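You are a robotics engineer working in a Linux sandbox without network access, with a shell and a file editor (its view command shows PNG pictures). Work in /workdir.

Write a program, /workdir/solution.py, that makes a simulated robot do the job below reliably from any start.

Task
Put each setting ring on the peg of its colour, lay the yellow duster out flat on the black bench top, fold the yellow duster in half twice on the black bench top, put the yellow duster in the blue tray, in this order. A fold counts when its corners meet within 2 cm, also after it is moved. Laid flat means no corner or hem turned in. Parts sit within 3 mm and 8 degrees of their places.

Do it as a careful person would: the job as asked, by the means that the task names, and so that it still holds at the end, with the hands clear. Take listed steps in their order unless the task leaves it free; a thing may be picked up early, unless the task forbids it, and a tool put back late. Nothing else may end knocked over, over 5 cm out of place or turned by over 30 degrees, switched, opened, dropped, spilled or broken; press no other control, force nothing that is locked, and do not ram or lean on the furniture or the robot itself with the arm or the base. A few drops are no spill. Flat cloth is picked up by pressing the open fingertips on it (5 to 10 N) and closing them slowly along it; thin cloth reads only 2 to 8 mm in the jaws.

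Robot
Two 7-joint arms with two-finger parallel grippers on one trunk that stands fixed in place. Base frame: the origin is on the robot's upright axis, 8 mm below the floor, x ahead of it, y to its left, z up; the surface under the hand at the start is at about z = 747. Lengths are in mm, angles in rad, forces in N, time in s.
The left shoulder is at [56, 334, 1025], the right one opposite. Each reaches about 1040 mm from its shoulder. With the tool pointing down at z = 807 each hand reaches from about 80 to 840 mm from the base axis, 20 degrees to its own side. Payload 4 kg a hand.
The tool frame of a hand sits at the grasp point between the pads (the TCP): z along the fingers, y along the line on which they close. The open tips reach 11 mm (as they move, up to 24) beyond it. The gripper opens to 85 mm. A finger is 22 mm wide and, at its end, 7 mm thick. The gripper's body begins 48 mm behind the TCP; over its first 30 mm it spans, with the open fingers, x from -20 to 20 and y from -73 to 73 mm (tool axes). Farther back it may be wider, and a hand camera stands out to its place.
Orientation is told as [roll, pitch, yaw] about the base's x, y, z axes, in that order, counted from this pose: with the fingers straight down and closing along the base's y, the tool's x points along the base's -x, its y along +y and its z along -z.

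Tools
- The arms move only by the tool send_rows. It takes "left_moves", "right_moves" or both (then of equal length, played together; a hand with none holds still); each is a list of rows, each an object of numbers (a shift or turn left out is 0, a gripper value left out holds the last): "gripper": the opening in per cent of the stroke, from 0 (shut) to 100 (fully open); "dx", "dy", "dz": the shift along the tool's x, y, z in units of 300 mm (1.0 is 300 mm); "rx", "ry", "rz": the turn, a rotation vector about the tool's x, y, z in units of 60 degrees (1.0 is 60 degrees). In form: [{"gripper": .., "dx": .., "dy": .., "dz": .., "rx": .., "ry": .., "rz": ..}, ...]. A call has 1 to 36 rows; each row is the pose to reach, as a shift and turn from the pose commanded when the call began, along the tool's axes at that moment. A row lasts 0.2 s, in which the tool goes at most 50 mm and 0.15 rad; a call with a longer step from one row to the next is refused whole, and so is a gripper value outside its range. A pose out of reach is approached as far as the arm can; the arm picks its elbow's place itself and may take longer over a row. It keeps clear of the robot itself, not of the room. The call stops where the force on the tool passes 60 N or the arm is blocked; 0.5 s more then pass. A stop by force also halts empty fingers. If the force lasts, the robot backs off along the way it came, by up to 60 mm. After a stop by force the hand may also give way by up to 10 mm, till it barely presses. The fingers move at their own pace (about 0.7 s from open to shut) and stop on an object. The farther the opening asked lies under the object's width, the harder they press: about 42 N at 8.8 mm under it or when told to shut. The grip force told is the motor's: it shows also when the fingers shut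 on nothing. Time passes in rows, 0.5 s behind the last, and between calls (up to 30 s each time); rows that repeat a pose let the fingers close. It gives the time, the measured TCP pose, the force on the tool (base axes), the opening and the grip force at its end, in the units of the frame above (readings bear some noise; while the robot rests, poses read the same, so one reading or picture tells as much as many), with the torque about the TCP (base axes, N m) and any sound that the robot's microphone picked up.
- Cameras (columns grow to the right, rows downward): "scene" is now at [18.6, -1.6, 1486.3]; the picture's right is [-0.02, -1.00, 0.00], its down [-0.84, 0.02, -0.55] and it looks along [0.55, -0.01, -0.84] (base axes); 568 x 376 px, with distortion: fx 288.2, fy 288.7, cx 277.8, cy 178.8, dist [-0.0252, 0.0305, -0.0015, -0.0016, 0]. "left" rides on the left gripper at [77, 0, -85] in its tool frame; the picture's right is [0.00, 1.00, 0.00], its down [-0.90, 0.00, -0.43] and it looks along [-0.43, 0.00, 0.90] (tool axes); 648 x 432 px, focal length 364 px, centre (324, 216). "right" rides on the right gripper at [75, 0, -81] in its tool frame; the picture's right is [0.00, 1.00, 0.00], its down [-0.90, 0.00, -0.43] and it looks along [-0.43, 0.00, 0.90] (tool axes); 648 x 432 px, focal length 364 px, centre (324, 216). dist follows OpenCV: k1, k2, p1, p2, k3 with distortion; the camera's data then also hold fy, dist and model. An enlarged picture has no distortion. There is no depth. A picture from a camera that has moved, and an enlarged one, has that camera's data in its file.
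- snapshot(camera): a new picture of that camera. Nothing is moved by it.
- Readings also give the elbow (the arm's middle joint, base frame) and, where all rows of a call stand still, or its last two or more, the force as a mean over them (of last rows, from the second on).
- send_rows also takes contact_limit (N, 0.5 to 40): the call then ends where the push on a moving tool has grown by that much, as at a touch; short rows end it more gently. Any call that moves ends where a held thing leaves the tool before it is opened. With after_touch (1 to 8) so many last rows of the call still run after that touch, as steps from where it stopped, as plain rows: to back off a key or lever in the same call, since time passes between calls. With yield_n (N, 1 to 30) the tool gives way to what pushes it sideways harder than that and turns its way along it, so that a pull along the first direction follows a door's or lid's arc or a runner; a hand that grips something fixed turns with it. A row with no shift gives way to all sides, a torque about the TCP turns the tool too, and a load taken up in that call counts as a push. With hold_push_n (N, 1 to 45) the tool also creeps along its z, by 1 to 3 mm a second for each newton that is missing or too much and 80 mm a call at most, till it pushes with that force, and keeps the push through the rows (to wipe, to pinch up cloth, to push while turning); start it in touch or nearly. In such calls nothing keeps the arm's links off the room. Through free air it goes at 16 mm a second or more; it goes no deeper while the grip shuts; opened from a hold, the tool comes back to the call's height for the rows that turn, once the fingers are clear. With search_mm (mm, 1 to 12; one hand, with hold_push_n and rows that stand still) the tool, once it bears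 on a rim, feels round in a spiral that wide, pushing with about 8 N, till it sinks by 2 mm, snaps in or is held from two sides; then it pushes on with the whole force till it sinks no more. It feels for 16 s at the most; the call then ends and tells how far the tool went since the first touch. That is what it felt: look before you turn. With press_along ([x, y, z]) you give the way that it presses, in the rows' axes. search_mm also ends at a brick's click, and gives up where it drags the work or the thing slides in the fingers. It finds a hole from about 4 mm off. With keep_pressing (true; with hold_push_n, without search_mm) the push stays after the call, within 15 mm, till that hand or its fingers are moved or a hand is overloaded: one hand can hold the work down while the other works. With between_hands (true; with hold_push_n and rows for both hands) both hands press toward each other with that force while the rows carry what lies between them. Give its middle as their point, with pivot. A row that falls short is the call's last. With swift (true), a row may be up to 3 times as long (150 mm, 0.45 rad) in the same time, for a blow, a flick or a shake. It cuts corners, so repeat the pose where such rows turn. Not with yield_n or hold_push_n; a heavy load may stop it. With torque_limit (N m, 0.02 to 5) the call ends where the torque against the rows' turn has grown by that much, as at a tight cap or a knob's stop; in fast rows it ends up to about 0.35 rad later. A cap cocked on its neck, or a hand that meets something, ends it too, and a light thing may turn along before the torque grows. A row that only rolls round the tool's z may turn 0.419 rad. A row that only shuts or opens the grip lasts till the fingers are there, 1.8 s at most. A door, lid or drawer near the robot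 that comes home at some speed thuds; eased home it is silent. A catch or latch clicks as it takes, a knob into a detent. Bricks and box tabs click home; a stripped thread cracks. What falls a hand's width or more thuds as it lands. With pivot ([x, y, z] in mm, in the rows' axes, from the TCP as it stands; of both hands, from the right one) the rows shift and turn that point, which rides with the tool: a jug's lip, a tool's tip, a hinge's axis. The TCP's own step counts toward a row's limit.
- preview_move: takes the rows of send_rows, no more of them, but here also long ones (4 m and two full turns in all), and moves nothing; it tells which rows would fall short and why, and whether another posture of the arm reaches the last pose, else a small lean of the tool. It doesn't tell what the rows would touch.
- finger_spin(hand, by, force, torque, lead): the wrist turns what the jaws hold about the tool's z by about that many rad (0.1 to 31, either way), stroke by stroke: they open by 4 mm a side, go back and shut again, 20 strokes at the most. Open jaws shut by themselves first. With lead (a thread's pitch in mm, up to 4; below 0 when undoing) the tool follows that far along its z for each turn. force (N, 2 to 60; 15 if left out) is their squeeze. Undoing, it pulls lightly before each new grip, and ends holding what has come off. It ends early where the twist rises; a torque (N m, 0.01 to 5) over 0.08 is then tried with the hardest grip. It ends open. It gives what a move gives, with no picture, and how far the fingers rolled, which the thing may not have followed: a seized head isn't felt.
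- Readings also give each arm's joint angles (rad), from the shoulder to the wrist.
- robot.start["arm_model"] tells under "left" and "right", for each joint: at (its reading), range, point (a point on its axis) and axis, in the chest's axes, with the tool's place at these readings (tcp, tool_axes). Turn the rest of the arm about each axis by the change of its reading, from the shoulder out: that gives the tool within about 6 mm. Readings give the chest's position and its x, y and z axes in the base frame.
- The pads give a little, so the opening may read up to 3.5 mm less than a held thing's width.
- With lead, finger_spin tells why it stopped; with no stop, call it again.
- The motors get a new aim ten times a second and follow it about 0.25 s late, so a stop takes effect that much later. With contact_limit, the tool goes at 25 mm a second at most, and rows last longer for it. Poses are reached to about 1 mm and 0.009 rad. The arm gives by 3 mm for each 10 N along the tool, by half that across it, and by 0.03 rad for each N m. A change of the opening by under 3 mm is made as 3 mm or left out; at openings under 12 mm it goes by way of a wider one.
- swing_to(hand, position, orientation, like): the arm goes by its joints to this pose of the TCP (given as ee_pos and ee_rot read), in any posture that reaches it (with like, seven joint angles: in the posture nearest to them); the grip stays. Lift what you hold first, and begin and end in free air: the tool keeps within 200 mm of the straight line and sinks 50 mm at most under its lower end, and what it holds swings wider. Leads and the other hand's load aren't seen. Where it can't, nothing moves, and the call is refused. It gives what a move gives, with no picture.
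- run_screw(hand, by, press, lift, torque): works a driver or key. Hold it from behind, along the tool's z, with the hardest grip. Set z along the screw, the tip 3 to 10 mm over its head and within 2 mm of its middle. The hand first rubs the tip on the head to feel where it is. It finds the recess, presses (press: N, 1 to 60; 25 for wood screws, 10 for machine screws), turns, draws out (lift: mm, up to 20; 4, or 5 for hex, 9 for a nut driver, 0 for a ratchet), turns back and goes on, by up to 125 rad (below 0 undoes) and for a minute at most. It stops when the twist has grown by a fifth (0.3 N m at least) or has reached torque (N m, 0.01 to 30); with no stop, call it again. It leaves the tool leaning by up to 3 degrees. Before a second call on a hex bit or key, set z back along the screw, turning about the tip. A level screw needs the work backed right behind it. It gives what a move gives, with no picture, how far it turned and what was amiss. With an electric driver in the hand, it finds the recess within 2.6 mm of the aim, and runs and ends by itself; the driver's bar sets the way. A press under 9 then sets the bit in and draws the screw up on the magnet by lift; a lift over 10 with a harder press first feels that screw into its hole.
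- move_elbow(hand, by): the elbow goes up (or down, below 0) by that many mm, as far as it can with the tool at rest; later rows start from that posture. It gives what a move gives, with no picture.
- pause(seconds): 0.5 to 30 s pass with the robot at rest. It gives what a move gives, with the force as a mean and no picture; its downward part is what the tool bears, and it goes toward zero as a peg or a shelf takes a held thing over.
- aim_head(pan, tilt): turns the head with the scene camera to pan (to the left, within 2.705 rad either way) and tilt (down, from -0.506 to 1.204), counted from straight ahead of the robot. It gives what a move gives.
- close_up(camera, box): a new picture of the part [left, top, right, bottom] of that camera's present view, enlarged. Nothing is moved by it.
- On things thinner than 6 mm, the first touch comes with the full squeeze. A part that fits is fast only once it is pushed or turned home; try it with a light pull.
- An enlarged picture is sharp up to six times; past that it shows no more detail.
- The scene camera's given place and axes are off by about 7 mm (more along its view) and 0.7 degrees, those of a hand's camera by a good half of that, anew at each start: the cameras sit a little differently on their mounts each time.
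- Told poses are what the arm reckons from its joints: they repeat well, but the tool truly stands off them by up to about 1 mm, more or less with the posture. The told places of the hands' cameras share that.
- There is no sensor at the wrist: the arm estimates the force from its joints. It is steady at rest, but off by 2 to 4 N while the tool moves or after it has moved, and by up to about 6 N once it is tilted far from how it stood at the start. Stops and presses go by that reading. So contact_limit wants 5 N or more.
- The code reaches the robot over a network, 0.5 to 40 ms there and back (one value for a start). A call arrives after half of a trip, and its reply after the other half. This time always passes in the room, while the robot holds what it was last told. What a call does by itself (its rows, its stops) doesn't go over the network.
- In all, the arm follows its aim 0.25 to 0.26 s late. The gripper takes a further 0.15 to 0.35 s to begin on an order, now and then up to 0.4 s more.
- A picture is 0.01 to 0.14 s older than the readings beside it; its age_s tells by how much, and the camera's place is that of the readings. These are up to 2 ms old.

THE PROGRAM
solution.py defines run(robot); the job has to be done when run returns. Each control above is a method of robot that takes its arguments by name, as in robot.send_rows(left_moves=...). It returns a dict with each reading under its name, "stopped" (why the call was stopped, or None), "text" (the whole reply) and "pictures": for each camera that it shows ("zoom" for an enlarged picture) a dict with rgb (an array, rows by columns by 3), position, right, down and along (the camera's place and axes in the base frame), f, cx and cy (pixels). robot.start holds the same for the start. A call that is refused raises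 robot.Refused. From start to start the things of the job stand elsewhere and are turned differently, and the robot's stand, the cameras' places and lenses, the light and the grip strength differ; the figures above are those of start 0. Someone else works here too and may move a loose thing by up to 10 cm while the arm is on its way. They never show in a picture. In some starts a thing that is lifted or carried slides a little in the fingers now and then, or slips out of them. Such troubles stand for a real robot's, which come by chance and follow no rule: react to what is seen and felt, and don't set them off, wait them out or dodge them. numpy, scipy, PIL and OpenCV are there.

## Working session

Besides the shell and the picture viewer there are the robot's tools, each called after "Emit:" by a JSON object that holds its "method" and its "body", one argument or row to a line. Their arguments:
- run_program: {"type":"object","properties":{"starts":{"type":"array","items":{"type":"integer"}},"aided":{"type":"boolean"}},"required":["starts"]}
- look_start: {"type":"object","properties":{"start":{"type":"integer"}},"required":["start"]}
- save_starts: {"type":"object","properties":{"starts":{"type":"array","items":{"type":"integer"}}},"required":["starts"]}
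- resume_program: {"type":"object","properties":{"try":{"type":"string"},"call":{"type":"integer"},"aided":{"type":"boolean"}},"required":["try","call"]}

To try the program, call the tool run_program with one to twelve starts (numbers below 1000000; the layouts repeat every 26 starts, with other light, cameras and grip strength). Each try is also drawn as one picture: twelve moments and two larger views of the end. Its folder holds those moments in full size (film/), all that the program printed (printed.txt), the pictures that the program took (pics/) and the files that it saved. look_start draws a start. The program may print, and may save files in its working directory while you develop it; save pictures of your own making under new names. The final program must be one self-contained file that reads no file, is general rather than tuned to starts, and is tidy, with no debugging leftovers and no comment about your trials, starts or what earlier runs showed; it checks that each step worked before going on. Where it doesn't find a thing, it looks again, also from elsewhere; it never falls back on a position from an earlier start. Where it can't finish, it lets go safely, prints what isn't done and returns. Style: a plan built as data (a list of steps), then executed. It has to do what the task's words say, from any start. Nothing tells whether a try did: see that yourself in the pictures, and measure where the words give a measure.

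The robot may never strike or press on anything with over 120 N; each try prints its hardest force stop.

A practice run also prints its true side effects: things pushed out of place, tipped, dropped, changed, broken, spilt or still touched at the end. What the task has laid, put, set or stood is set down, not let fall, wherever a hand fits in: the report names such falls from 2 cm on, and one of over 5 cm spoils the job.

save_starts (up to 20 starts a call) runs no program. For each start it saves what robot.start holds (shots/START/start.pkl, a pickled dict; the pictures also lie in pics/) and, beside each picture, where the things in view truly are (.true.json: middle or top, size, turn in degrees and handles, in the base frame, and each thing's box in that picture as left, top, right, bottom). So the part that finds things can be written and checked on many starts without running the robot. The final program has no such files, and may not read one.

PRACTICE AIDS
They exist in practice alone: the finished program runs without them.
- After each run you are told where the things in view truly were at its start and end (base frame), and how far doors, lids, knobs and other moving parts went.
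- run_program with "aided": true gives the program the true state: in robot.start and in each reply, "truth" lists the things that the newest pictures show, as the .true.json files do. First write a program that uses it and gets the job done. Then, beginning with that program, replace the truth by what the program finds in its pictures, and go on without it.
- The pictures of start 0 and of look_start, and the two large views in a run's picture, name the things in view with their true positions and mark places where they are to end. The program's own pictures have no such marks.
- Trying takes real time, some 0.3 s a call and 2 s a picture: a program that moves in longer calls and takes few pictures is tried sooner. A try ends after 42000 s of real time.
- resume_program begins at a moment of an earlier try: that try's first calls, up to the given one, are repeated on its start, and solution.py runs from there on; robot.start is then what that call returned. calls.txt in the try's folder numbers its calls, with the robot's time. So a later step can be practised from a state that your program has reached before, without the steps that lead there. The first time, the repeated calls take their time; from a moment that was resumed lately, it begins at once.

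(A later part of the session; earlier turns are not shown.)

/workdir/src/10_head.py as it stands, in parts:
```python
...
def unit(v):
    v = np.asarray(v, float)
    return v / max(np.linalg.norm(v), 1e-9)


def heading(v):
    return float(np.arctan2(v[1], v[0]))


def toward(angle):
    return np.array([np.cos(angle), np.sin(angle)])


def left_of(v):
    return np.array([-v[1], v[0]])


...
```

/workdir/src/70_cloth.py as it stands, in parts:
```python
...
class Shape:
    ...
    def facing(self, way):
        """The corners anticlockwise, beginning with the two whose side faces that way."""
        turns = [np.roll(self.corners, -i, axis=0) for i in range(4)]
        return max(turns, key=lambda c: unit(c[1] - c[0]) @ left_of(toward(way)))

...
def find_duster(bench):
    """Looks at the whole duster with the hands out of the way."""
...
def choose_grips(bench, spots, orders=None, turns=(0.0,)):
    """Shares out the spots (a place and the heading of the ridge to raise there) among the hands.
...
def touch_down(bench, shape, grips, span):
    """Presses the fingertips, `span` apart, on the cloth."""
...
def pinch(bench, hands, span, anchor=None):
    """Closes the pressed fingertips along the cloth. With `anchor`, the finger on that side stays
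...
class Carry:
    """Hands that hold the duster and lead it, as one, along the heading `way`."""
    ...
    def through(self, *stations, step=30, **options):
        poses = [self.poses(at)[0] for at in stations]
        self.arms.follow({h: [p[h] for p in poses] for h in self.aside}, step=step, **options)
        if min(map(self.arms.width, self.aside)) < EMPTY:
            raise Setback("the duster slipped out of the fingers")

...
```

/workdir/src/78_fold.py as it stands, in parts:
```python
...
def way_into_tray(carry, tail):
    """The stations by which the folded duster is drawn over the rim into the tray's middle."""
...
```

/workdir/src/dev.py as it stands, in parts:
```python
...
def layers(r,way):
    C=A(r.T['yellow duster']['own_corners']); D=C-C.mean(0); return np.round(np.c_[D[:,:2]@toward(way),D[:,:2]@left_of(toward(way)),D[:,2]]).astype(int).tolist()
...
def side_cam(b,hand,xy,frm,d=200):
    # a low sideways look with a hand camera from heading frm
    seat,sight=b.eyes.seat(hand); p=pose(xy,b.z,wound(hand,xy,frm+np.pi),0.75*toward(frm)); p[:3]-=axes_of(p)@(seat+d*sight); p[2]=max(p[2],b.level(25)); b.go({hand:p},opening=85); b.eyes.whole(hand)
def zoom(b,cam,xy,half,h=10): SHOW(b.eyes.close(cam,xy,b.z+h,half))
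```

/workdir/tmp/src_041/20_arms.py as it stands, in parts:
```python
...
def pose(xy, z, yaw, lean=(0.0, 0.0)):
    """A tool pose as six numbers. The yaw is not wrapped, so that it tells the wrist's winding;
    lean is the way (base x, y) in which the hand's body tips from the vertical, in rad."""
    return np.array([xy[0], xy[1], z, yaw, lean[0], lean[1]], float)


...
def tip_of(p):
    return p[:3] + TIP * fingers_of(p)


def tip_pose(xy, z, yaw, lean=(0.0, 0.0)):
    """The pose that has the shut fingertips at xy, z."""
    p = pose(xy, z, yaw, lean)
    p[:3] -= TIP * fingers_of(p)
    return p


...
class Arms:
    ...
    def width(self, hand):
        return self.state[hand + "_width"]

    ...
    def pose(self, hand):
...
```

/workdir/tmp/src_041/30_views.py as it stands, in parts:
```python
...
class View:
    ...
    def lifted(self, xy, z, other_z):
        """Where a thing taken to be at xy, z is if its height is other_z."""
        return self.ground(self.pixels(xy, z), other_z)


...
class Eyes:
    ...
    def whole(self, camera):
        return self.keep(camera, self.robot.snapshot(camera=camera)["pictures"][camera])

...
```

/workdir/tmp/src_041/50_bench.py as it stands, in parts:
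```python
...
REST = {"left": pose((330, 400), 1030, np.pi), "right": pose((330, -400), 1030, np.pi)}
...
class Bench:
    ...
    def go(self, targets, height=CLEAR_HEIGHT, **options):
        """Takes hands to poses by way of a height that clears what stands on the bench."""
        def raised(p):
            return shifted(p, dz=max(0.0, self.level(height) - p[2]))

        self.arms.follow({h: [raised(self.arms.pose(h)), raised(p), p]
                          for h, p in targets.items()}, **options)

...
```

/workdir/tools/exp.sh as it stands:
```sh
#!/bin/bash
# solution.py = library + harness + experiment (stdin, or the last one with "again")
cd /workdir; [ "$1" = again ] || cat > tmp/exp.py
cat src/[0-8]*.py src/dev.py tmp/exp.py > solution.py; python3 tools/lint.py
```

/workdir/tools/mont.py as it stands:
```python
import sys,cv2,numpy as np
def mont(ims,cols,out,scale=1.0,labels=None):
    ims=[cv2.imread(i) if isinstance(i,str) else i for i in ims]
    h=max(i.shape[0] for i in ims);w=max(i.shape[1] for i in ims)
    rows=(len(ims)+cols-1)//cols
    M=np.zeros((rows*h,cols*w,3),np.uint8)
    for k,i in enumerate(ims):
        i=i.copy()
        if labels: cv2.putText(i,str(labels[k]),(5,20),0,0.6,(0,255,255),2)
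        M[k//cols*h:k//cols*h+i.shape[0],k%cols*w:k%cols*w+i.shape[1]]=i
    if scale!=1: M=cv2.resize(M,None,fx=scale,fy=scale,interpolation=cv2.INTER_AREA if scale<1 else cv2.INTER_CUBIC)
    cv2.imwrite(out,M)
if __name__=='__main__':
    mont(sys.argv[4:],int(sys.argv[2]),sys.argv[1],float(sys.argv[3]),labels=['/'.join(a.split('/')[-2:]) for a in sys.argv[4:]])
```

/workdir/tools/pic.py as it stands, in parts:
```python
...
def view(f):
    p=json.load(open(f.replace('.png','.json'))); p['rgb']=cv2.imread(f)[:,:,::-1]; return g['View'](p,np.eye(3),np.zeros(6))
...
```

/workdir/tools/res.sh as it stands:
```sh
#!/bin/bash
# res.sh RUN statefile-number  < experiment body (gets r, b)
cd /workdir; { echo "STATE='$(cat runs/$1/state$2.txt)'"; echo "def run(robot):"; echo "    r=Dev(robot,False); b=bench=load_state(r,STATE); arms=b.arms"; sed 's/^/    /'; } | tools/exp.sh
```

View /workdir/tmp/a.png

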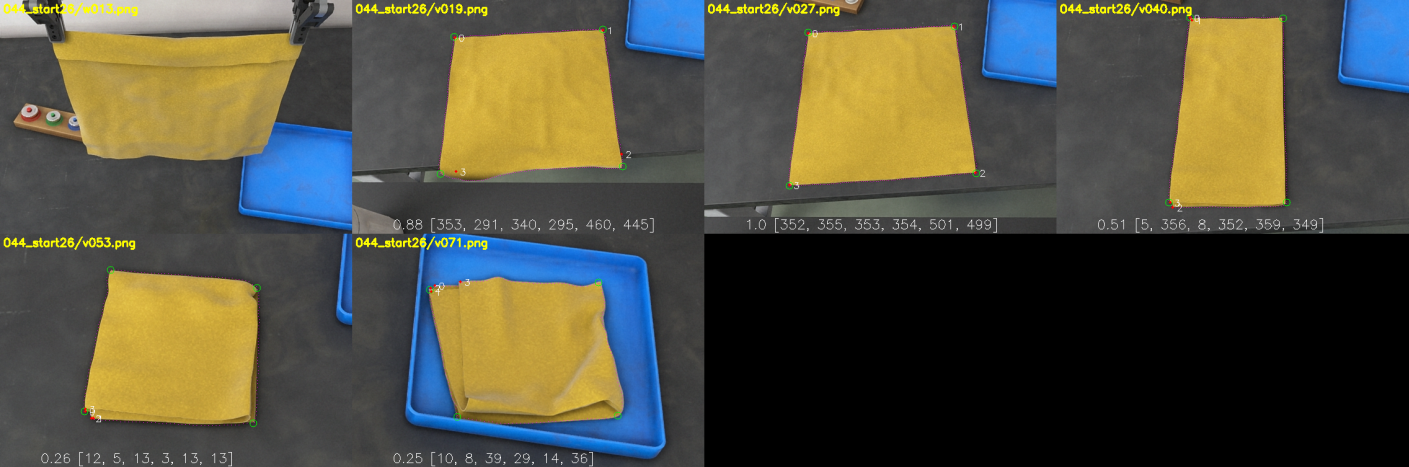

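```bash
cd /workdir && tail -22 runs/044_start26/calls.txt | head -5 | cut -c1-100; tools/res.sh 044_start26 053 <<'E'
side,shape=b.duster_side/2,find_duster(b); print('before',layers(r,b.crease))
right,left,*hem=shape.facing(b.crease); ahead=left_of(unit(right-left)); mid=shape.plan.view.lifted((left+right)/2,shape.plan.z,b.z+12)
grips=choose_grips(b,[(mid-8*ahead,heading(left-right))],[['right']])
p=grips['right']; grips['right']=tip_pose(tip_of(p)[:2],b.z+3,p[3],0.15*ahead)
side_cam(b,'left',mid,heading(left-right),420)
touch_down(b,shape,grips,34); zoom(b,'left',mid+[0,25],95)
pinch(b,['right'],34,-ahead); zoom(b,'left',mid+[0,25],95); b.eyes.whole('scene'); print('pinched',arms.width('right'),layers(r,b.crease))
carry=Carry(b,{'right':arms.pose('right')},heading(ahead)); st=way_into_tray(carry,150)
carry.through(st[0]); zoom(b,'left',mid+[0,25],95); b.go({'left':REST['left']})
for part in (st[1:3],st[3:5],st[5:8],st[8:9],st[9:]):
    carry.through(*part); zoom(b,'scene',part[-1].xy-70*toward(part[-1].way),150); print(part[-1].xy.round(),round(np.degrees(part[-1].way)),layers(r,part[-1].way))
E
```

```text
168 296.6 s send_rows
169 300.2 s send_rows
170 300.3 s snapshot
171 300.4 s close_up
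172 300.4 s close_up
```

Emit:
{"method": "resume_program", "body": {
  "try": "044_start26",
  "call": 171,
  "aided": true
}}

```text
start 26: the program ran to its end; ended at 328 s after 28 calls; force stops 0; side effects: gc cloth is still touched; picture: runs/045_start26/film.png
truly, at the start (base frame, mm): wooden peg stand middle [696.0, 267.0, 753.0], turned 75.0 degrees; white-banded setting ring middle [662.0, 455.0, 741.0], turned 118.0 degrees; blue-banded setting ring middle [471.0, 411.0, 741.0], turned -167.0 degrees; green-banded setting ring middle [348.0, 120.0, 741.0], turned -132.0 degrees; red-banded setting ring middle [406.0, 462.0, 741.0], turned -8.0 degrees; yellow duster middle [745.0, -38.0, 756.0], its own corners [[665.0, 9.0, 735.0], [665.0, -128.0, 735.0], [812.0, -10.0, 760.0], [707.0, 97.0, 735.0]], 23% lying open; black bench top top [636.0, -14.0, 734.0], turned -86.0 degrees; tray top [559.0, -272.0, 738.0], turned -99.0 degrees; brass thumb nut middle [545.0, 706.0, 742.0], turned -86.0 degrees; brass thumb nut middle [610.0, 711.0, 742.0], turned -86.0 degrees; orange rubber stop middle [480.0, 702.0, 742.0], turned -86.0 degrees; black clamp bar middle [571.0, 773.0, 739.0], turned -87.0 degrees; blue tray middle [559.0, -272.0, 746.0], turned -99.0 degrees
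truly, at the end (base frame, mm): wooden peg stand middle [695.0, 266.0, 753.0], turned 75.0 degrees; white-banded setting ring middle [673.0, 185.0, 759.0], turned 145.0 degrees; blue-banded setting ring middle [686.0, 232.0, 759.0], turned -141.0 degrees; green-banded setting ring middle [701.0, 285.0, 759.0], turned -60.0 degrees; red-banded setting ring middle [716.0, 344.0, 759.0], turned 1.0 degrees; yellow duster middle [557.0, -263.0, 743.0], its own corners [[648.0, -183.0, 739.0], [640.0, -176.0, 739.0], [640.0, -174.0, 746.0], [655.0, -209.0, 739.0]], 26% lying open; black bench top top [636.0, -14.0, 734.0], turned -86.0 degrees; tray top [559.0, -272.0, 738.0], turned -99.0 degrees; blue tray middle [559.0, -272.0, 746.0], turned -99.0 degrees; orange rubber stop middle [480.0, 702.0, 742.0], turned -86.0 degrees; brass thumb nut middle [347.0, 744.0, 742.0], turned -86.0 degrees
before [[4, 4, -2], [-4, -5, -2], [-6, -4, 3], [5, 4, 1]]
pinched 4.1 [[3, 4, -2], [-4, -4, -2], [-5, -3, 3], [6, 4, 1]]
[552.  10.] -42 [[-1, 3, -2], [-5, -8, -2], [-7, -8, 4], [13, 13, -1]]
[579. -40.] -65 [[-1, 3, -2], [-5, -9, -2], [-6, -8, 4], [12, 13, -1]]
[ 588. -121.] -99 [[-1, 3, -2], [-4, -9, -2], [-6, -8, 4], [11, 15, -1]]
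[ 563. -278.] -99 [[-5, 2, -2], [-7, -8, 8], [8, -7, 10], [4, 13, -18]]
[ 553. -337.] -99 [[-3, 2, -2], [-8, -7, -2], [-10, -8, 5], [22, 13, -2]]
```

```bash
cd /workdir && python3 tools/mont.py tmp/a.png 4 0.62 runs/045_start26/w*.png
```

```text
(no output)
```

```bash
cd /workdir; ls; wc -l src/*.py; cat src/10_head.py src/20_arms.py
```

```text
__pycache__
pics
runs
shots
solution.py
src
start0
tmp
tools
  104 src/10_head.py
  211 src/20_arms.py
  158 src/30_views.py
  127 src/40_finding.py
  232 src/50_bench.py
  307 src/60_rings.py
  289 src/70_cloth.py
  143 src/75_flat.py
   86 src/78_fold.py
   68 src/80_plan.py
   80 src/base0.py
   98 src/dev.py
 1903 total
import contextlib
import itertools
from collections import Counter, namedtuple
from functools import partial

import cv2
import numpy as np
from scipy import ndimage
from scipy.optimize import least_squares
from scipy.spatial.transform import Rotation

HANDS = ("left", "right")
SHOULDER = {"left": np.array([60.0, 330.0]), "right": np.array([60.0, -330.0])}
SHOULDER_HEIGHT, UPPER_ARM, FOREARM, HAND_LENGTH = 1025.0, 421.0, 314.0, 310.0
ELBOW_ROOM = 510.0
FINGERS_DOWN = np.diag([-1.0, 1.0, -1.0])
UP = np.array([0.0, 0.0, 1.0])
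STROKE = 85.0
TIP = 24.5
HEAD_AIM = (0.0, 0.95)

# the hand and its camera as balls: x, y, z in the tool's axes and the radius
HAND_BALLS = np.array([[0, 50, -60, 24], [0, -50, -60, 24], [0, 0, -130, 46], [0, 0, -220, 52],
                       [80, 35, -100, 28], [80, -35, -100, 28]], float)

COLOURS = ("white", "blue", "green", "red")
USUAL_BENCH_HEIGHT = 745.0
RING_HEIGHT = 14.0
BLOCK_HEIGHT = 18.0
STAND_HEIGHT = 38.0
TRAY_HEIGHT = 25.0

LARGEST_SIDE = 360.0
PRESS = 7.5
EMPTY = 0.4
WORK_PLACE = np.array([450.0, 60.0])

# hue, half the width of its range (degrees) and least saturation
HUES = {"red": (358, 16, 0.35), "green": (135, 40, 0.25), "blue": (218, 28, 0.3),
        "yellow": (51, 13, 0.45), "warm": (40, 28, 0.2)}


class Setback(Exception):
    """A step did not come off; it may be tried again."""


class Spoilt(Setback):
    """What an earlier step brought about no longer holds."""


def unit(v):
    v = np.asarray(v, float)
    return v / max(np.linalg.norm(v), 1e-9)


def heading(v):
    return float(np.arctan2(v[1], v[0]))


def toward(angle):
    return np.array([np.cos(angle), np.sin(angle)])


def left_of(v):
    return np.array([-v[1], v[0]])


def wrap(angle):
    return (angle + np.pi) % (2 * np.pi) - np.pi


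def dist(a, b):
    return float(np.linalg.norm(np.asarray(a, float) - np.asarray(b, float)))


def grid_of(xs, ys):
    return np.array(list(itertools.product(xs, ys)), float)


def hull_of(points):
    return cv2.convexHull(np.asarray(points, np.float32))[:, 0].astype(float)


def box_round(points):
    """The corners of the smallest rectangle round the points, anticlockwise."""
    corners = cv2.boxPoints(cv2.minAreaRect(np.asarray(points, np.float32))).astype(float)
    return corners[np.argsort([heading(c) for c in corners - corners.mean(axis=0)])]


def length_and_width(box):
    """The sides of a rectangle as vectors, the longer first."""
    return sorted((box[1] - box[0], box[2] - box[1]), key=np.linalg.norm, reverse=True)


def gap(outlines, points):
    """The least distance from the points to the outlines; below 0 if one lies within."""
    return min((-cv2.pointPolygonTest(np.float32(outline), (float(x), float(y)), True)
                for outline in outlines for x, y in np.reshape(points, (-1, 2))), default=1e3)


def circle(xy, radius):
    return xy + radius * toward(np.linspace(0, 2 * np.pi, 16, endpoint=False)).T



# ---------------------------------------------------------------------------------------------
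# Moving the arms
# ---------------------------------------------------------------------------------------------

def pose(xy, z, yaw, lean=(0.0, 0.0)):
    """A tool pose as six numbers. The yaw is not wrapped, so that it tells the wrist's winding;
    lean is the way (base x, y) in which the hand's body tips from the vertical, in rad."""
    return np.array([xy[0], xy[1], z, yaw, lean[0], lean[1]], float)


def axes_of(p):
    tip_over = Rotation.from_rotvec([-p[5], p[4], 0.0])
    return (tip_over * Rotation.from_euler("z", p[3])).as_matrix() @ FINGERS_DOWN


def fingers_of(p):
    """The way in which the fingers point."""
    lean = np.hypot(p[4], p[5])
    return -np.array([*(p[4:] * np.sinc(lean / np.pi)), np.cos(lean)])


def tip_of(p):
    return p[:3] + TIP * fingers_of(p)


def tip_pose(xy, z, yaw, lean=(0.0, 0.0)):
    """The pose that has the shut fingertips at xy, z."""
    p = pose(xy, z, yaw, lean)
    p[:3] -= TIP * fingers_of(p)
    return p


def shifted(p, dxy=(0.0, 0.0), dz=0.0):
    return p + np.array([dxy[0], dxy[1], dz, 0.0, 0.0, 0.0])


def nearer_hand(xy):
    return min(HANDS, key=lambda hand: dist(SHOULDER[hand], xy))


def easy_yaw(hand, xy):
    """The yaw at which the wrist is in the middle of its range."""
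    return np.pi + heading(np.asarray(xy)[:2] - SHOULDER[hand])


def wound(hand, xy, yaw):
    """The same yaw, counted so that it lies in the wrist's range."""
    middle = easy_yaw(hand, xy)
    return middle + wrap(yaw - middle)


def posture(hand, p):
    """Where the shoulder, the raised elbow and the wrist are at this pose."""
    shoulder = np.array([*SHOULDER[hand], SHOULDER_HEIGHT])
    wrist = p[:3] - HAND_LENGTH * fingers_of(p)
    reach, line = dist(wrist, shoulder), unit(wrist - shoulder)
    along = np.clip((FOREARM ** 2 + reach ** 2 - UPPER_ARM ** 2) / (2 * FOREARM * reach), -1, 1)
    forearm = along * line - np.sqrt(1 - along ** 2) * unit(UP - line[2] * line)
    return shoulder, wrist - FOREARM * forearm, wrist


def ease(hand, p):
    """Roughly by how many mm the arm stays within its limits at this pose."""
    shoulder, elbow, wrist = posture(hand, p)
    reach = dist(wrist, shoulder)
    bend = np.arccos(np.clip(unit(wrist - elbow) @ unit(p[:3] - wrist), -1, 1))
    twist = abs(p[3] - easy_yaw(hand, wrist))
    return min(reach - 230, 728 - reach, 300 * (1.98 - bend), 150 * (2.95 - twist),
               ELBOW_ROOM - abs(elbow[1]))


def apart(poses):
    """Roughly how many mm of room two arms leave each other at these poses."""
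    if len(poses) < 2:
        return np.inf

    def balls(hand):
        p = poses[hand]
        shoulder, elbow, wrist = posture(hand, p)
        on_hand = p[:3] + HAND_BALLS[:, :3] @ axes_of(p).T
        on_arm = [*np.linspace(wrist, elbow, 5), (3 * elbow + shoulder) / 4]
        return np.array([*on_hand, *on_arm]), np.r_[HAND_BALLS[:, 3], 54, 58, 64, 70, 76, 76]

    (left, sizes), (right, _) = balls("left"), balls("right")
    return (np.linalg.norm(left[:, None] - right, axis=2) - sizes[:, None] - sizes).min()


def comfort(margin):
    """A score for a margin in mm: 0 where it is ample, falling steeply as it runs out."""
    return np.minimum(margin - 30, 0) + 5 * np.minimum(margin - 10, 0)


def within_reach(hand, xy, z, yaw, lean):
    """A pose with the fingertips at xy, z, turned and leant as little otherwise than asked as the
    arm needs. Returns its score and the pose."""
    easy, choices = easy_yaw(hand, xy), []
    turned = np.clip(yaw, easy - 2.7, easy + 2.7)
    for extra in (0, 0.15, -0.15, 0.3, -0.3, 0.45, 0.6, 0.75):
        p = tip_pose(xy, z, turned, lean + extra * unit(SHOULDER[hand] - xy))
        score = comfort(ease(hand, p))
        choices.append((score - 40 * abs(extra) - 60 * abs(turned - yaw), p))
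        if score == 0:
            break
    return max(choices, key=lambda choice: choice[0])


class Arms:
    """Moves the hands through poses given in the base frame."""

    def __init__(self, robot):
        self.robot = robot
        self.state = robot.start

    def call(self, control, **arguments):
        try:
            self.state = getattr(self.robot, control)(**arguments)
        except self.robot.Refused as refusal:
            raise Setback(f"{control} was refused: {refusal}")
        return self.state

    def position(self, hand):
        return np.array(self.state[hand + "_ee_pos"], float)

    def axes(self, hand):
        return Rotation.from_euler("xyz", self.state[hand + "_ee_rot"]).as_matrix() @ FINGERS_DOWN

    def width(self, hand):
        return self.state[hand + "_width"]

    def holds(self, hand):
        return self.width(hand) >= EMPTY and self.state[hand + "_finger_force"] > 8

    def force(self, hand):
        return np.array(self.state.get(hand + "_mean force", self.state[hand + "_contact_force"]))

    def pose(self, hand):
        place, axes = self.position(hand), self.axes(hand)
        back = -axes[:, 2]
        lean = unit(back[:2]) * np.arccos(np.clip(back[2], -1, 1))
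        upright = Rotation.from_rotvec([lean[1], -lean[0], 0.0]).as_matrix() @ axes
        roll = self.state[hand + "_joint angles"][6]
        rough = easy_yaw(hand, place) + (roll if hand == "right" else -roll)
        return pose(place, place[2], rough + wrap(heading(-upright[:, 0]) - rough), lean)

    def row(self, hand, target, opening):
        axes = self.axes(hand)
        shift = axes.T @ (target[:3] - self.position(hand)) / 300
        turn = Rotation.from_matrix(axes.T @ axes_of(target)).as_rotvec() / (np.pi / 3)
        row = dict(zip(("dx", "dy", "dz", "rx", "ry", "rz"), map(float, [*shift, *turn])))
        if opening is not None:
            row["gripper"] = float(np.clip(100 * opening / STROKE, 0, 100))
        return row

    def raise_elbow(self, hand, sides=(-1, 1)):
        """Raises an elbow that has swung down to one of these sides (1 is the left)."""
        swing = self.state[hand + "_elbow"][1] - posture(hand, self.pose(hand))[1][1]
        if abs(swing) > 45 and np.sign(swing) in sides:
            with contextlib.suppress(Setback):
                self.call("move_elbow", hand=hand, by=250)

    def follow(self, ways, step=42.0, turn=0.14, opening=None, **options):
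        """Takes each hand in `ways` along its list of poses, in step with the other.
        Returns why the motion was stopped, or None."""
        hands = list(ways)
        for hand in hands:
            outward = np.sign(SHOULDER[hand][1])
            if (ways[hand][-1][1] - self.position(hand)[1]) * outward > 60:
                self.raise_elbow(hand, [outward])
        knots = np.array([[self.pose(h), *ways[h]] for h in hands]).transpose(1, 0, 2)
        track = []
        for a, b in zip(knots, knots[1:]):
            rows = max(np.linalg.norm((b - a)[:, :3], axis=1).max() / step,
                       np.linalg.norm((b - a)[:, 3:], axis=1).max() / turn, 1)
            track.extend(np.linspace(a, b, int(np.ceil(rows)) + 1)[1:])
        for first in range(0, len(track), 36):
            part = track[first:first + 36]
            moves = {h + "_moves": [self.row(h, p[i], opening) for p in part]
                     for i, h in enumerate(hands)}
            stopped = self.call("send_rows", **moves, **options)["stopped"]
            if stopped and "contact_limit" in options:
                return stopped
            if stopped:
                raise Setback(stopped)
            for i, h in enumerate(hands):
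                miss = self.pose(h) - part[-1][i]
                if np.linalg.norm(miss[:3]) > 18 or np.linalg.norm(miss[3:]) > 0.1:
                    raise Setback(f"the {h} hand fell short of its pose")
            if first + 36 < len(track):
                rest = {h: [p[i] for p in track[first + 36:]] for i, h in enumerate(hands)}
                return self.follow(rest, step * 1.01, turn * 1.01, opening, **options)
        return None

    def move(self, hand, *poses, **options):
        return self.follow({hand: poses}, **options)

    def settle(self, targets, within=0.4):
        """Corrects the small errors that a move leaves."""
        for _ in range(3):
            off = {h: [p] for h, p in targets.items() if dist(self.position(h), p[:3]) > within}
            if not off:
                return
            self.follow(off)

    def rise(self, hands, by, **options):
        return self.follow({h: [shifted(self.pose(h), dz=by)] for h in hands}, **options)

    def grip(self, hands, *openings, **options):
        rows = [{"gripper": float(np.clip(100 * w / STROKE, 0, 100))} for w in openings]
        return self.call("send_rows", **{h + "_moves": rows for h in hands}, **options)
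```

```bash
cd /workdir; cat src/70_cloth.py
```

```text
# ---------------------------------------------------------------------------------------------
# Seeing the duster
# ---------------------------------------------------------------------------------------------

class Shape:
    """The duster's outline as one picture shows it."""

    def __init__(self, plan, mask):
        self.plan, self.mask, self.area = plan, mask, plan.area(mask)
        cells = max(cv2.findContours(mask.astype(np.uint8), cv2.RETR_EXTERNAL,
                                     cv2.CHAIN_APPROX_NONE)[0], key=len)[:, 0]
        self.outline = plan.grid[cells[:, 1], cells[:, 0]]
        self.hull, self.box = hull_of(self.outline), box_round(self.outline)
        self.middle = self.box.mean(axis=0)
        self.corners = largest_quadrangle(self.hull)
        self.side = np.sqrt(cv2.contourArea(np.float32(self.corners)))

    def outermost(self, way, among=slice(None)):
        points = self.outline[among]
        return points[(points @ way).argmax()]

    def around(self, xy, radius):
        """The share of the way round a point that is cloth, and the way to that cloth."""
        ways = toward(np.linspace(0, 2 * np.pi, 120, endpoint=False)).T
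        cloth = self.plan.sample(self.mask.astype(np.float32), (xy + radius * ways)[None])[0]
        return cloth.mean(), unit(cloth @ ways)

    def bluntness(self, xy):
        """By how many degrees the outline at a point differs from a square corner."""
        return np.mean([abs(360 * self.around(xy, radius)[0] - 90) for radius in (12, 25, 50)])

    def waviness(self, a, b):
        """How far the outline strays from the straight line between two of its points."""
        return max(abs(gap([self.outline], xy)) for xy in np.linspace(a, b, 20))

    def facing(self, way):
        """The corners anticlockwise, beginning with the two whose side faces that way."""
        turns = [np.roll(self.corners, -i, axis=0) for i in range(4)]
        return max(turns, key=lambda c: unit(c[1] - c[0]) @ left_of(toward(way)))

    def is_rectangle(self, length, width, slack):
        sides = np.linalg.norm(self.corners - np.roll(self.corners, 1, axis=0), axis=1)
        misfit = min(np.abs(sides - wanted * 2).max() for wanted in ([length, width], [width, length]))
        blunt = max(min(dist(c, b) for c in self.corners) for b in self.box)
        wavy = max(map(self.waviness, self.corners, np.roll(self.corners, 1, axis=0)))
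        DBG('  rect', sides, 'misfit', misfit, 'blunt', blunt, 'wavy', wavy, 'area', self.area / length / width)
        return misfit < slack and blunt < 1.3 * slack and wavy < 0.8 * slack


def largest_quadrangle(hull):
    points = cv2.approxPolyDP(np.float32(hull), 0.7, True)[:, 0].astype(float)
    points = np.repeat(points, 1 if len(points) > 3 else 4, axis=0)
    quads = points[np.array(list(itertools.combinations(range(len(points)), 4)))]
    one, other = quads[:, 2] - quads[:, 0], quads[:, 3] - quads[:, 1]
    return quads[(one[:, 0] * other[:, 1] - one[:, 1] * other[:, 0]).argmax()]


def cloth_in(bench, plan):
    """What is yellow, with the duller shades that border on it."""
    yellow, dull = plan.coloured("yellow"), plan.coloured("warm")
    if "stand" in bench.outlines:
        foot = bench.outlines["stand"]
        top = [plan.view.lifted(xy, bench.z + BLOCK_HEIGHT, plan.z) for xy in foot]
        stand = plan.inside(hull_of([*foot, *top]))
        yellow, dull = yellow & ~stand, dull & ~plan.shaped(stand, cv2.MORPH_DILATE, 16)
    yellow = plan.shaped(yellow, cv2.MORPH_OPEN, 4)
    grown = ndimage.binary_dilation(yellow, iterations=int(12 * plan.scale), mask=dull | yellow)
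    return ndimage.binary_fill_holes(plan.shaped(grown, cv2.MORPH_CLOSE, 4))


def look_at_duster(bench, middle, half):
    view = bench.eyes.close("scene", middle, bench.z, half + 15)
    plan = Plan(view, middle, half + 70, bench.z + 2)
    for mask in plan.patches(cloth_in(bench, plan), 6000)[:1]:
        shape = Shape(plan, mask)
        bench.outlines["duster"] = shape.hull
        SHOW(shape)
        return shape
    raise Setback("the yellow duster is out of sight")


def find_duster(bench):
    """Looks at the whole duster with the hands out of the way."""
    bench.rest()
    for pan, tilt in (HEAD_AIM, (0.0, 0.7), (0.6, 0.95), (-0.6, 0.95)):
        bench.aim(pan, tilt)
        plan = Plan(bench.eyes.whole("scene"), (620, 0), 620, bench.z + 2, 0.4)
        for patch in plan.patches(cloth_in(bench, plan), 6000)[:1]:
            middle, half = cv2.minEnclosingCircle(np.float32(plan.grid[patch]))
            return look_at_duster(bench, np.array(middle), half)
    raise Setback("the yellow duster was not found")


# ---------------------------------------------------------------------------------------------
# Handling the duster
# ---------------------------------------------------------------------------------------------

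Station = namedtuple("Station", "xy height way lean")


def choose_grips(bench, spots, orders=None, turns=(0.0,)):
    """Shares out the spots (a place and the heading of the ridge to raise there) among the hands.
    Returns the pose in which each hand pinches; None if the arms cannot do it."""
    def choices(hand, xy, ridge):
        for flip, turn, lean in itertools.product((0, np.pi), turns, np.linspace(-0.6, 0.6, 9)):
            yaw = wound(hand, xy, ridge + flip + turn)
            p = tip_pose(xy, bench.z + 11 * abs(np.sin(lean)), yaw, lean * toward(yaw))
            reach = min(ease(hand, p), ease(hand, shifted(p, dz=CLEAR_HEIGHT)))
            if reach > 0:
                yield comfort(reach) - 150 * abs(lean) - 90 * abs(turn) - 3 * abs(yaw - easy_yaw(hand, xy)), p

    best, grips = -np.inf, None
    for order in orders or itertools.permutations(HANDS, len(spots)):
        for picks in itertools.product(*(choices(h, *spot) for h, spot in zip(order, spots))):
            merit, poses = sum(m for m, _ in picks), {h: p for h, (_, p) in zip(order, picks)}
            if merit > best:
                room = min(apart(poses), apart({h: shifted(p, dz=LARGEST_SIDE / 2) for h, p in poses.items()}))
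                merit += comfort(room + 15) + 0.05 * min(room - 100, 0)
                if merit > best and room > -8:
                    best, grips = merit, poses
    return grips


def check_unmoved(bench, shape):
    """Makes sure that no cloth shows outside the outline by which the hands were placed."""
    half = np.ptp(shape.outline, axis=0).max() / 2 + 100
    plan = Plan(bench.eyes.close("scene", shape.middle, bench.z, half), shape.middle, half, shape.plan.z, 0.7)
    strayed = plan.coloured("yellow") & ~plan.shaped(plan.inside(shape.outline), cv2.MORPH_DILATE, 20)
    strayed &= ~plan.shaped(plan.inside(bench.outlines["stand"]), cv2.MORPH_DILATE, 60)
    DBG('  strayed', plan.area(strayed))
    if plan.patches(strayed, 400):
        raise Setback("the duster is no longer where it was seen")


def touch_down(bench, shape, grips, span):
    """Presses the fingertips, `span` apart, on the cloth."""
    if grips is None:
        raise Spoilt("the duster lies out of the hands' reach")
    DBG('  grips', *[(h, tip_of(p)[:2], np.degrees(p[3:])) for h, p in grips.items()], apart(grips))
    arms = bench.arms
    bench.go({h: shifted(p, dz=45) for h, p in grips.items()}, opening=span)
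    for hand in grips:
        arms.raise_elbow(hand)
    arms.follow({h: [shifted(p, dz=30), shifted(p, dz=2)] for h, p in grips.items()}, step=5, contact_limit=9)
    check_unmoved(bench, shape)
    if any(arms.position(h)[2] > p[2] + 14 for h, p in grips.items()):
        raise Setback("the fingers met something above the cloth")
    arms.grip(grips, span, span, span, hold_push_n=PRESS)


def pinch(bench, hands, span, anchor=None):
    """Closes the pressed fingertips along the cloth. With `anchor`, the finger on that side stays
    where it is and the other one does all the moving."""
    arms = bench.arms
    if anchor is None:
        arms.grip(hands, *np.arange(span, 12, -9), 0, 0, 0, hold_push_n=PRESS)
    else:
        widths = [*np.arange(span, 5, -3.3), 5, 5, 5]
        moves = {h + "_moves": [arms.row(h, shifted(arms.pose(h), (span - w) / 2 * anchor), (w - 3.3) * (w > 7))
                                for w in widths] for h in hands}
        arms.call("send_rows", **moves, hold_push_n=PRESS)
    DBG('  pinch', [arms.width(h) for h in hands])
    if min(map(arms.width, hands)) < EMPTY:
        arms.grip(hands, span)
        raise Setback("the fingers did not catch the cloth")


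def leaving(at):
    """The stations by which open fingers leave the edge that they have laid down."""
    return [at._replace(xy=at.xy + 45 * np.tan(at.lean) * toward(at.way), height=height)
            for height in (at.height + 45, CLEAR_HEIGHT)]


class Carry:
    """Hands that hold the duster and lead it, as one, along the heading `way`."""

    def __init__(self, bench, grips, way):
        self.bench, self.arms, self.way = bench, bench.arms, way
        tips = {h: tip_of(p)[:2] for h, p in grips.items()}
        self.start = np.mean(list(tips.values()), axis=0)
        self.aside = {h: (xy - self.start) @ left_of(toward(way)) for h, xy in tips.items()}
        self.yaws = {h: p[3] - way for h, p in grips.items()}
        self.splay = self.toe = 0.0

    @property
    def span(self):
        return np.ptp(list(self.aside.values()))

    def widen(self, span):
        self.aside = {h: np.sign(aside) * span / 2 for h, aside in self.aside.items()}

    def stretch(self, at, most):
        """Moves the hands apart till the cloth between them is taut, and eases it again."""
        if self.span < most:
            self.widen(most)
            self.through(at, step=3, contact_limit=7)
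            self.widen(dist(*(tip_of(self.arms.pose(h)) for h in HANDS)) - 12)
            DBG('  span', self.span)

    def poses(self, at):
        """The hands' poses at a station, and how well they suit the arms."""
        ahead, left = toward(at.way), left_of(toward(at.way))
        for splay in np.arange(0, self.splay + 0.01, 0.05):
            found = {h: within_reach(h, at.xy + aside * left, self.bench.z + at.height,
                                     at.way + self.yaws[h] - self.toe * np.sign(aside),
                                     at.lean * ahead + splay * np.sign(aside) * left)
                     for h, aside in self.aside.items()}
            poses = {h: p for h, (_, p) in found.items()}
            if not self.splay or apart(poses) > 6:
                break
        return poses, sum(merit for merit, _ in found.values()) + comfort(apart(poses) + 20)

    def through(self, *stations, step=30, **options):
        poses = [self.poses(at)[0] for at in stations]
        self.arms.follow({h: [p[h] for p in poses] for h in self.aside}, step=step, **options)
        if min(map(self.arms.width, self.aside)) < EMPTY:
            raise Setback("the duster slipped out of the fingers")

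    def let_go(self, at):
        self.arms.grip(list(self.aside), 34)
        self.bench.put_back = None
        clear = [self.poses(station)[0] for station in leaving(at)]
        self.arms.follow({h: [p[h] for p in clear] for h in self.aside})


def runway(bench, length, lead, lean, middle, way):
    """The stations by which cloth that hangs `length` long is laid round `middle`, with the hands
    ending `lead` beyond it. The hem is first drawn over the bench's front edge, which combs out
    its corners, or else brushed along the top."""
    end, uphill = middle + lead * toward(way), bench.front[1] @ toward(way)
    if uphill > 0.8:
        outside = (bench.onto_bench(end) + 30 + 60 * lean) / uphill
        opening = (outside, 1.05 * length + 10), (outside, 0.62 * length), (35, 25 + 0.05 * length)
    else:
        opening = (1.35 * length + 10, 1.05 * length + 5), (0.82 * length, 0.78 * length), (20, 25)
    return [Station(end - back * toward(way), height, way, lean) for back, height in (*opening, (0, 14))]


def roominess(bench, middles, way, length, width):
    """A score for each of these middles: how clear of other things cloth would lie round it."""
    fine, coarse = np.linspace(-0.5, 0.5, 25), np.linspace(-0.4, 0.4, 7)
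    under = np.vstack([grid_of(fine, (-0.5, 0.5)), grid_of((-0.5, 0.5), fine), grid_of(coarse, coarse)])
    points = middles[:, None] + under * (length, width) @ [toward(way), left_of(toward(way))]
    free = bench.room("duster")(points).min(axis=1)
    return comfort(free - 5) + 10 * np.minimum(free - 5, 0)


def choose_runway(carry, length, width, stations_for, way, turn):
    """Where to lay the hanging cloth: clear of other things, within reach, and as near to the
    middle of the workplace and to the heading `way` as that allows."""
    middles = grid_of(range(320, 700, 8), range(-240, 220, 10))
    options = []
    for off in np.arange(-turn, turn + 0.05, 0.1):
        brushed = roominess(carry.bench, middles - 40 * toward(way + off), way + off, length, width)
        merit = (roominess(carry.bench, middles, way + off, length, width) + 0.1 * brushed
                 - 40 * abs(off) - 0.06 * np.linalg.norm(middles - WORK_PLACE, axis=1))
        options += [(merit[i], way + off, middles[i]) for i in np.argsort(-merit)[np.arange(20) ** 2]]
    best, stations = -np.inf, None
    for merit, way, middle in sorted(options, key=lambda option: -option[0])[:500]:
        if merit > best:
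            trial = stations_for(middle, way)
            merit += carry.poses(trial[0])[1] / 2 + min(carry.poses(at)[1] for at in (trial[-1], *leaving(trial[-1])))
            if merit > best:
                best, stations = merit, trial
    DBG('  runway', stations[-1].xy, np.degrees(stations[-1].way), best)
    return stations


def lay_aside(bench):
    """Lays whatever cloth the hands still hold down on the bench."""
    arms, bench.put_back = bench.arms, None
    held = {h: arms.pose(h) for h in HANDS if arms.holds(h)}
    for hand in set(HANDS) - set(held):
        bench.go({hand: REST[hand]})
    if held:
        *xy, height = np.mean([tip_of(p) for p in held.values()], axis=0) - bench.z * UP
        goal = WORK_PLACE + [min(height, 300) / 2, 0] if height > 70 else np.array(xy)
        arms.follow({h: [within_reach(h, tip_of(p)[:2] + goal - xy, bench.z + TRAY_HEIGHT + 10, p[3], p[4:])[1]]
                     for h, p in held.items()}, step=25)
        arms.grip(list(held), 34)


def take_up(bench, shape, grips, way, span, anchor=None):
    touch_down(bench, shape, grips, span)
    pinch(bench, list(grips), span, anchor)
    bench.put_back = partial(lay_aside, bench)
    return Carry(bench, {h: bench.arms.pose(h) for h in grips}, way)
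```

```bash
cd /workdir; cat src/78_fold.py src/80_plan.py
```

```text
# ---------------------------------------------------------------------------------------------
# Folding the duster and putting it away
# ---------------------------------------------------------------------------------------------

def fold(bench, shape, way, laid_way, inset, span, lean):
    """Folds the cloth in half: lifts it by its middle line, across the heading `way`, and lays
    it down behind that line, which then faces about the heading `laid_way`."""
    corners = shape.facing(way)
    left, right = (corners[1] + corners[2]) / 2, (corners[3] + corners[0]) / 2
    across = unit(left - right)
    ahead, length = -left_of(across), dist(corners[:2].mean(axis=0), corners[2:].mean(axis=0)) / 2
    spots = [(xy - 2.5 * ahead, heading(across)) for xy in (left - inset * across, right + inset * across)]
    carry = take_up(bench, shape, choose_grips(bench, spots), heading(ahead), span)
    stations = choose_runway(carry, length, dist(left, right),
                             partial(runway, bench, length, length / 2 - 22, lean), laid_way, 0.6)
    carry.through(Station(carry.start, 60, carry.way, 0), Station(carry.start, length + 10, carry.way, 0),
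                  *stations)
    carry.let_go(stations[-1])
    bench.crease = stations[-1].way


def fold_once(bench):
    side, shape = bench.duster_side, find_duster(bench)
    if not is_flat(shape, 22):
        raise Spoilt("the duster no longer lies flat")
    fold(bench, shape, -np.pi / 2, -np.pi / 2, 50, 40, 0.17)
    if not find_duster(bench).is_rectangle(side, side / 2, 26):
        raise Spoilt("the first fold is not even")


def fold_again(bench):
    side, shape = bench.duster_side, find_duster(bench)
    if not shape.is_rectangle(side, side / 2, 28):
        raise Spoilt("the first fold has come apart")
    fold(bench, shape, bench.crease + np.pi / 2, heading(bench.front[1]), side / 4 - 59, 63, 0.5)
    if not find_duster(bench).is_rectangle(side / 2, side / 2, 26):
        raise Spoilt("the second fold is not even")


def way_into_tray(carry, tail):
    """The stations by which the folded duster is drawn over the rim into the tray's middle."""
    tray, options = carry.bench.outlines["tray"], []
    middle, t = tray.mean(axis=0), np.linspace(0, 1, 9)[1:, None]
    for edge in tray - np.roll(tray, 1, axis=0):
        way = carry.way + wrap(heading(edge) - carry.way)
        gate = middle - (np.linalg.norm(edge) / 2 + 20) * toward(way)
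        pull = dist(carry.start, gate) / 3
        curve = ((1 - t) ** 3 * carry.start + 3 * (1 - t) ** 2 * t * (carry.start + pull * toward(carry.way))
                 + 3 * (1 - t) * t ** 2 * (gate - pull * toward(way)) + t ** 3 * gate)
        end = middle + (tail / 2 - 3) * toward(way)
        stations = [Station(xy, min(50, 22 + 110 * share), carry.way + share * (way - carry.way), 0)
                    for xy, share in zip(curve, t[:, 0])]
        stations += [Station(end - back * toward(way), height, way, 0) for back, height in ((60, 50), (0, 28), (0, 15))]
        straight = heading(gate - carry.start)
        turning = abs(wrap(straight - carry.way)) + abs(wrap(way - straight))
        options.append((min(carry.poses(at)[1] for at in stations) - 40 * turning, stations))
    return max(options, key=lambda option: option[0])[1]


def lies_in_tray(bench, shape):
    return max(gap([bench.outlines["tray"]], xy) for xy in shape.hull) < 0


def put_in_tray(bench):
    find_tray(bench)
    side, shape = bench.duster_side / 2, find_duster(bench)
    if shape.is_rectangle(side, side, 30) and not lies_in_tray(bench, shape):
        right, left, *hem = shape.facing(bench.crease)
        ahead = left_of(unit(right - left))
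        crease = shape.plan.view.lifted((left + right) / 2, shape.plan.z, bench.z + 12)
        hand = nearer_hand(bench.outlines["tray"].mean(axis=0))
        grips = choose_grips(bench, [(crease - 8 * ahead, heading(left - right))], [[hand]])
        grips = grips and {hand: tip_pose(crease - 8 * ahead, bench.z + 3, grips[hand][3], grips[hand][4:] + 0.15 * ahead)}
        carry = take_up(bench, shape, grips, heading(ahead), 34, anchor=-ahead)
        stations = way_into_tray(carry, (carry.start - np.mean(hem, axis=0)) @ ahead)
        carry.through(*stations)
        carry.let_go(stations[-1])
        bench.crease = stations[-1].way
        shape = find_duster(bench)
    if not shape.is_rectangle(side, side, 30):
        raise Spoilt("the folds have come apart")
    DBG('  in tray', max(gap([bench.outlines["tray"]], xy) for xy in shape.hull))
    if not lies_in_tray(bench, shape):
        raise Setback("the duster does not lie within the tray")


# ---------------------------------------------------------------------------------------------
# The plan
# ---------------------------------------------------------------------------------------------

Step = namedtuple("Step", "aim action tries rests_on", defaults=(3, None))

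LAY_FLAT = Step("lay the duster out flat", lay_flat, 4)
STEPS = [
    Step("move the hands out of the way", get_ready),
    Step("measure the bench's height", feel_bench),
    Step("find the pegs", find_stand),
    Step("find the duster", find_duster),
    Step("find the tray", find_tray),
    Step("find the rings", find_rings),
    *(Step(f"put the {colour} ring on its peg", partial(put_ring, colour=colour), 7) for colour in COLOURS),
    Step("fit the head's camera to the hand's", calibrate_head),
    LAY_FLAT,
    Step("fold the duster in half", fold_once, 5, LAY_FLAT),
    Step("fold the duster in half again", fold_again, 5, LAY_FLAT),
    Step("put the duster in the tray", put_in_tray, 5, LAY_FLAT),
    Step("see that the rings are still on their pegs", check_rings),
]


def let_go_safely(bench):
    """Sets down what the hands hold, opens them a little and takes them out of the way."""
    arms = bench.arms
    if bench.put_back:
        with contextlib.suppress(Setback):
            bench.put_back()
        bench.put_back = None
    for hand in HANDS:
        if dist(arms.position(hand), REST[hand][:3]) > 20:
            with contextlib.suppress(Setback):
                if arms.holds(hand):
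                    arms.rise([hand], bench.level(5) - arms.position(hand)[2], step=5, contact_limit=8)
                    arms.grip([hand], arms.width(hand) + 25)
                arms.rise([hand], max(bench.level(CLEAR_HEIGHT) - arms.position(hand)[2], 0))
    with contextlib.suppress(Setback):
        bench.rest()


def execute(bench, steps):
    """Takes the steps in order; repeats one that fails, after the one it rests on if need be."""
    at, failures = 0, Counter()
    while at < len(steps):
        step = steps[at]
        try:
            DBG('STEP', step.aim, bench)
            step.action(bench)
            at += 1
        except (Setback, ValueError, IndexError, cv2.error) as trouble:
            DBG('SETBACK', trouble)
            print(f"Could not {step.aim} this time: {trouble}")
            let_go_safely(bench)
            failures[step.aim] += 1
            if isinstance(trouble, Spoilt) and step.rests_on:
                at = steps.index(step.rests_on)
            if failures[step.aim] >= step.tries:
                print("Not done: " + "; ".join(step.aim for step in steps[at:]))
                return
    print("All steps are done.")


def run(robot):
    execute(Bench(robot), STEPS)
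```

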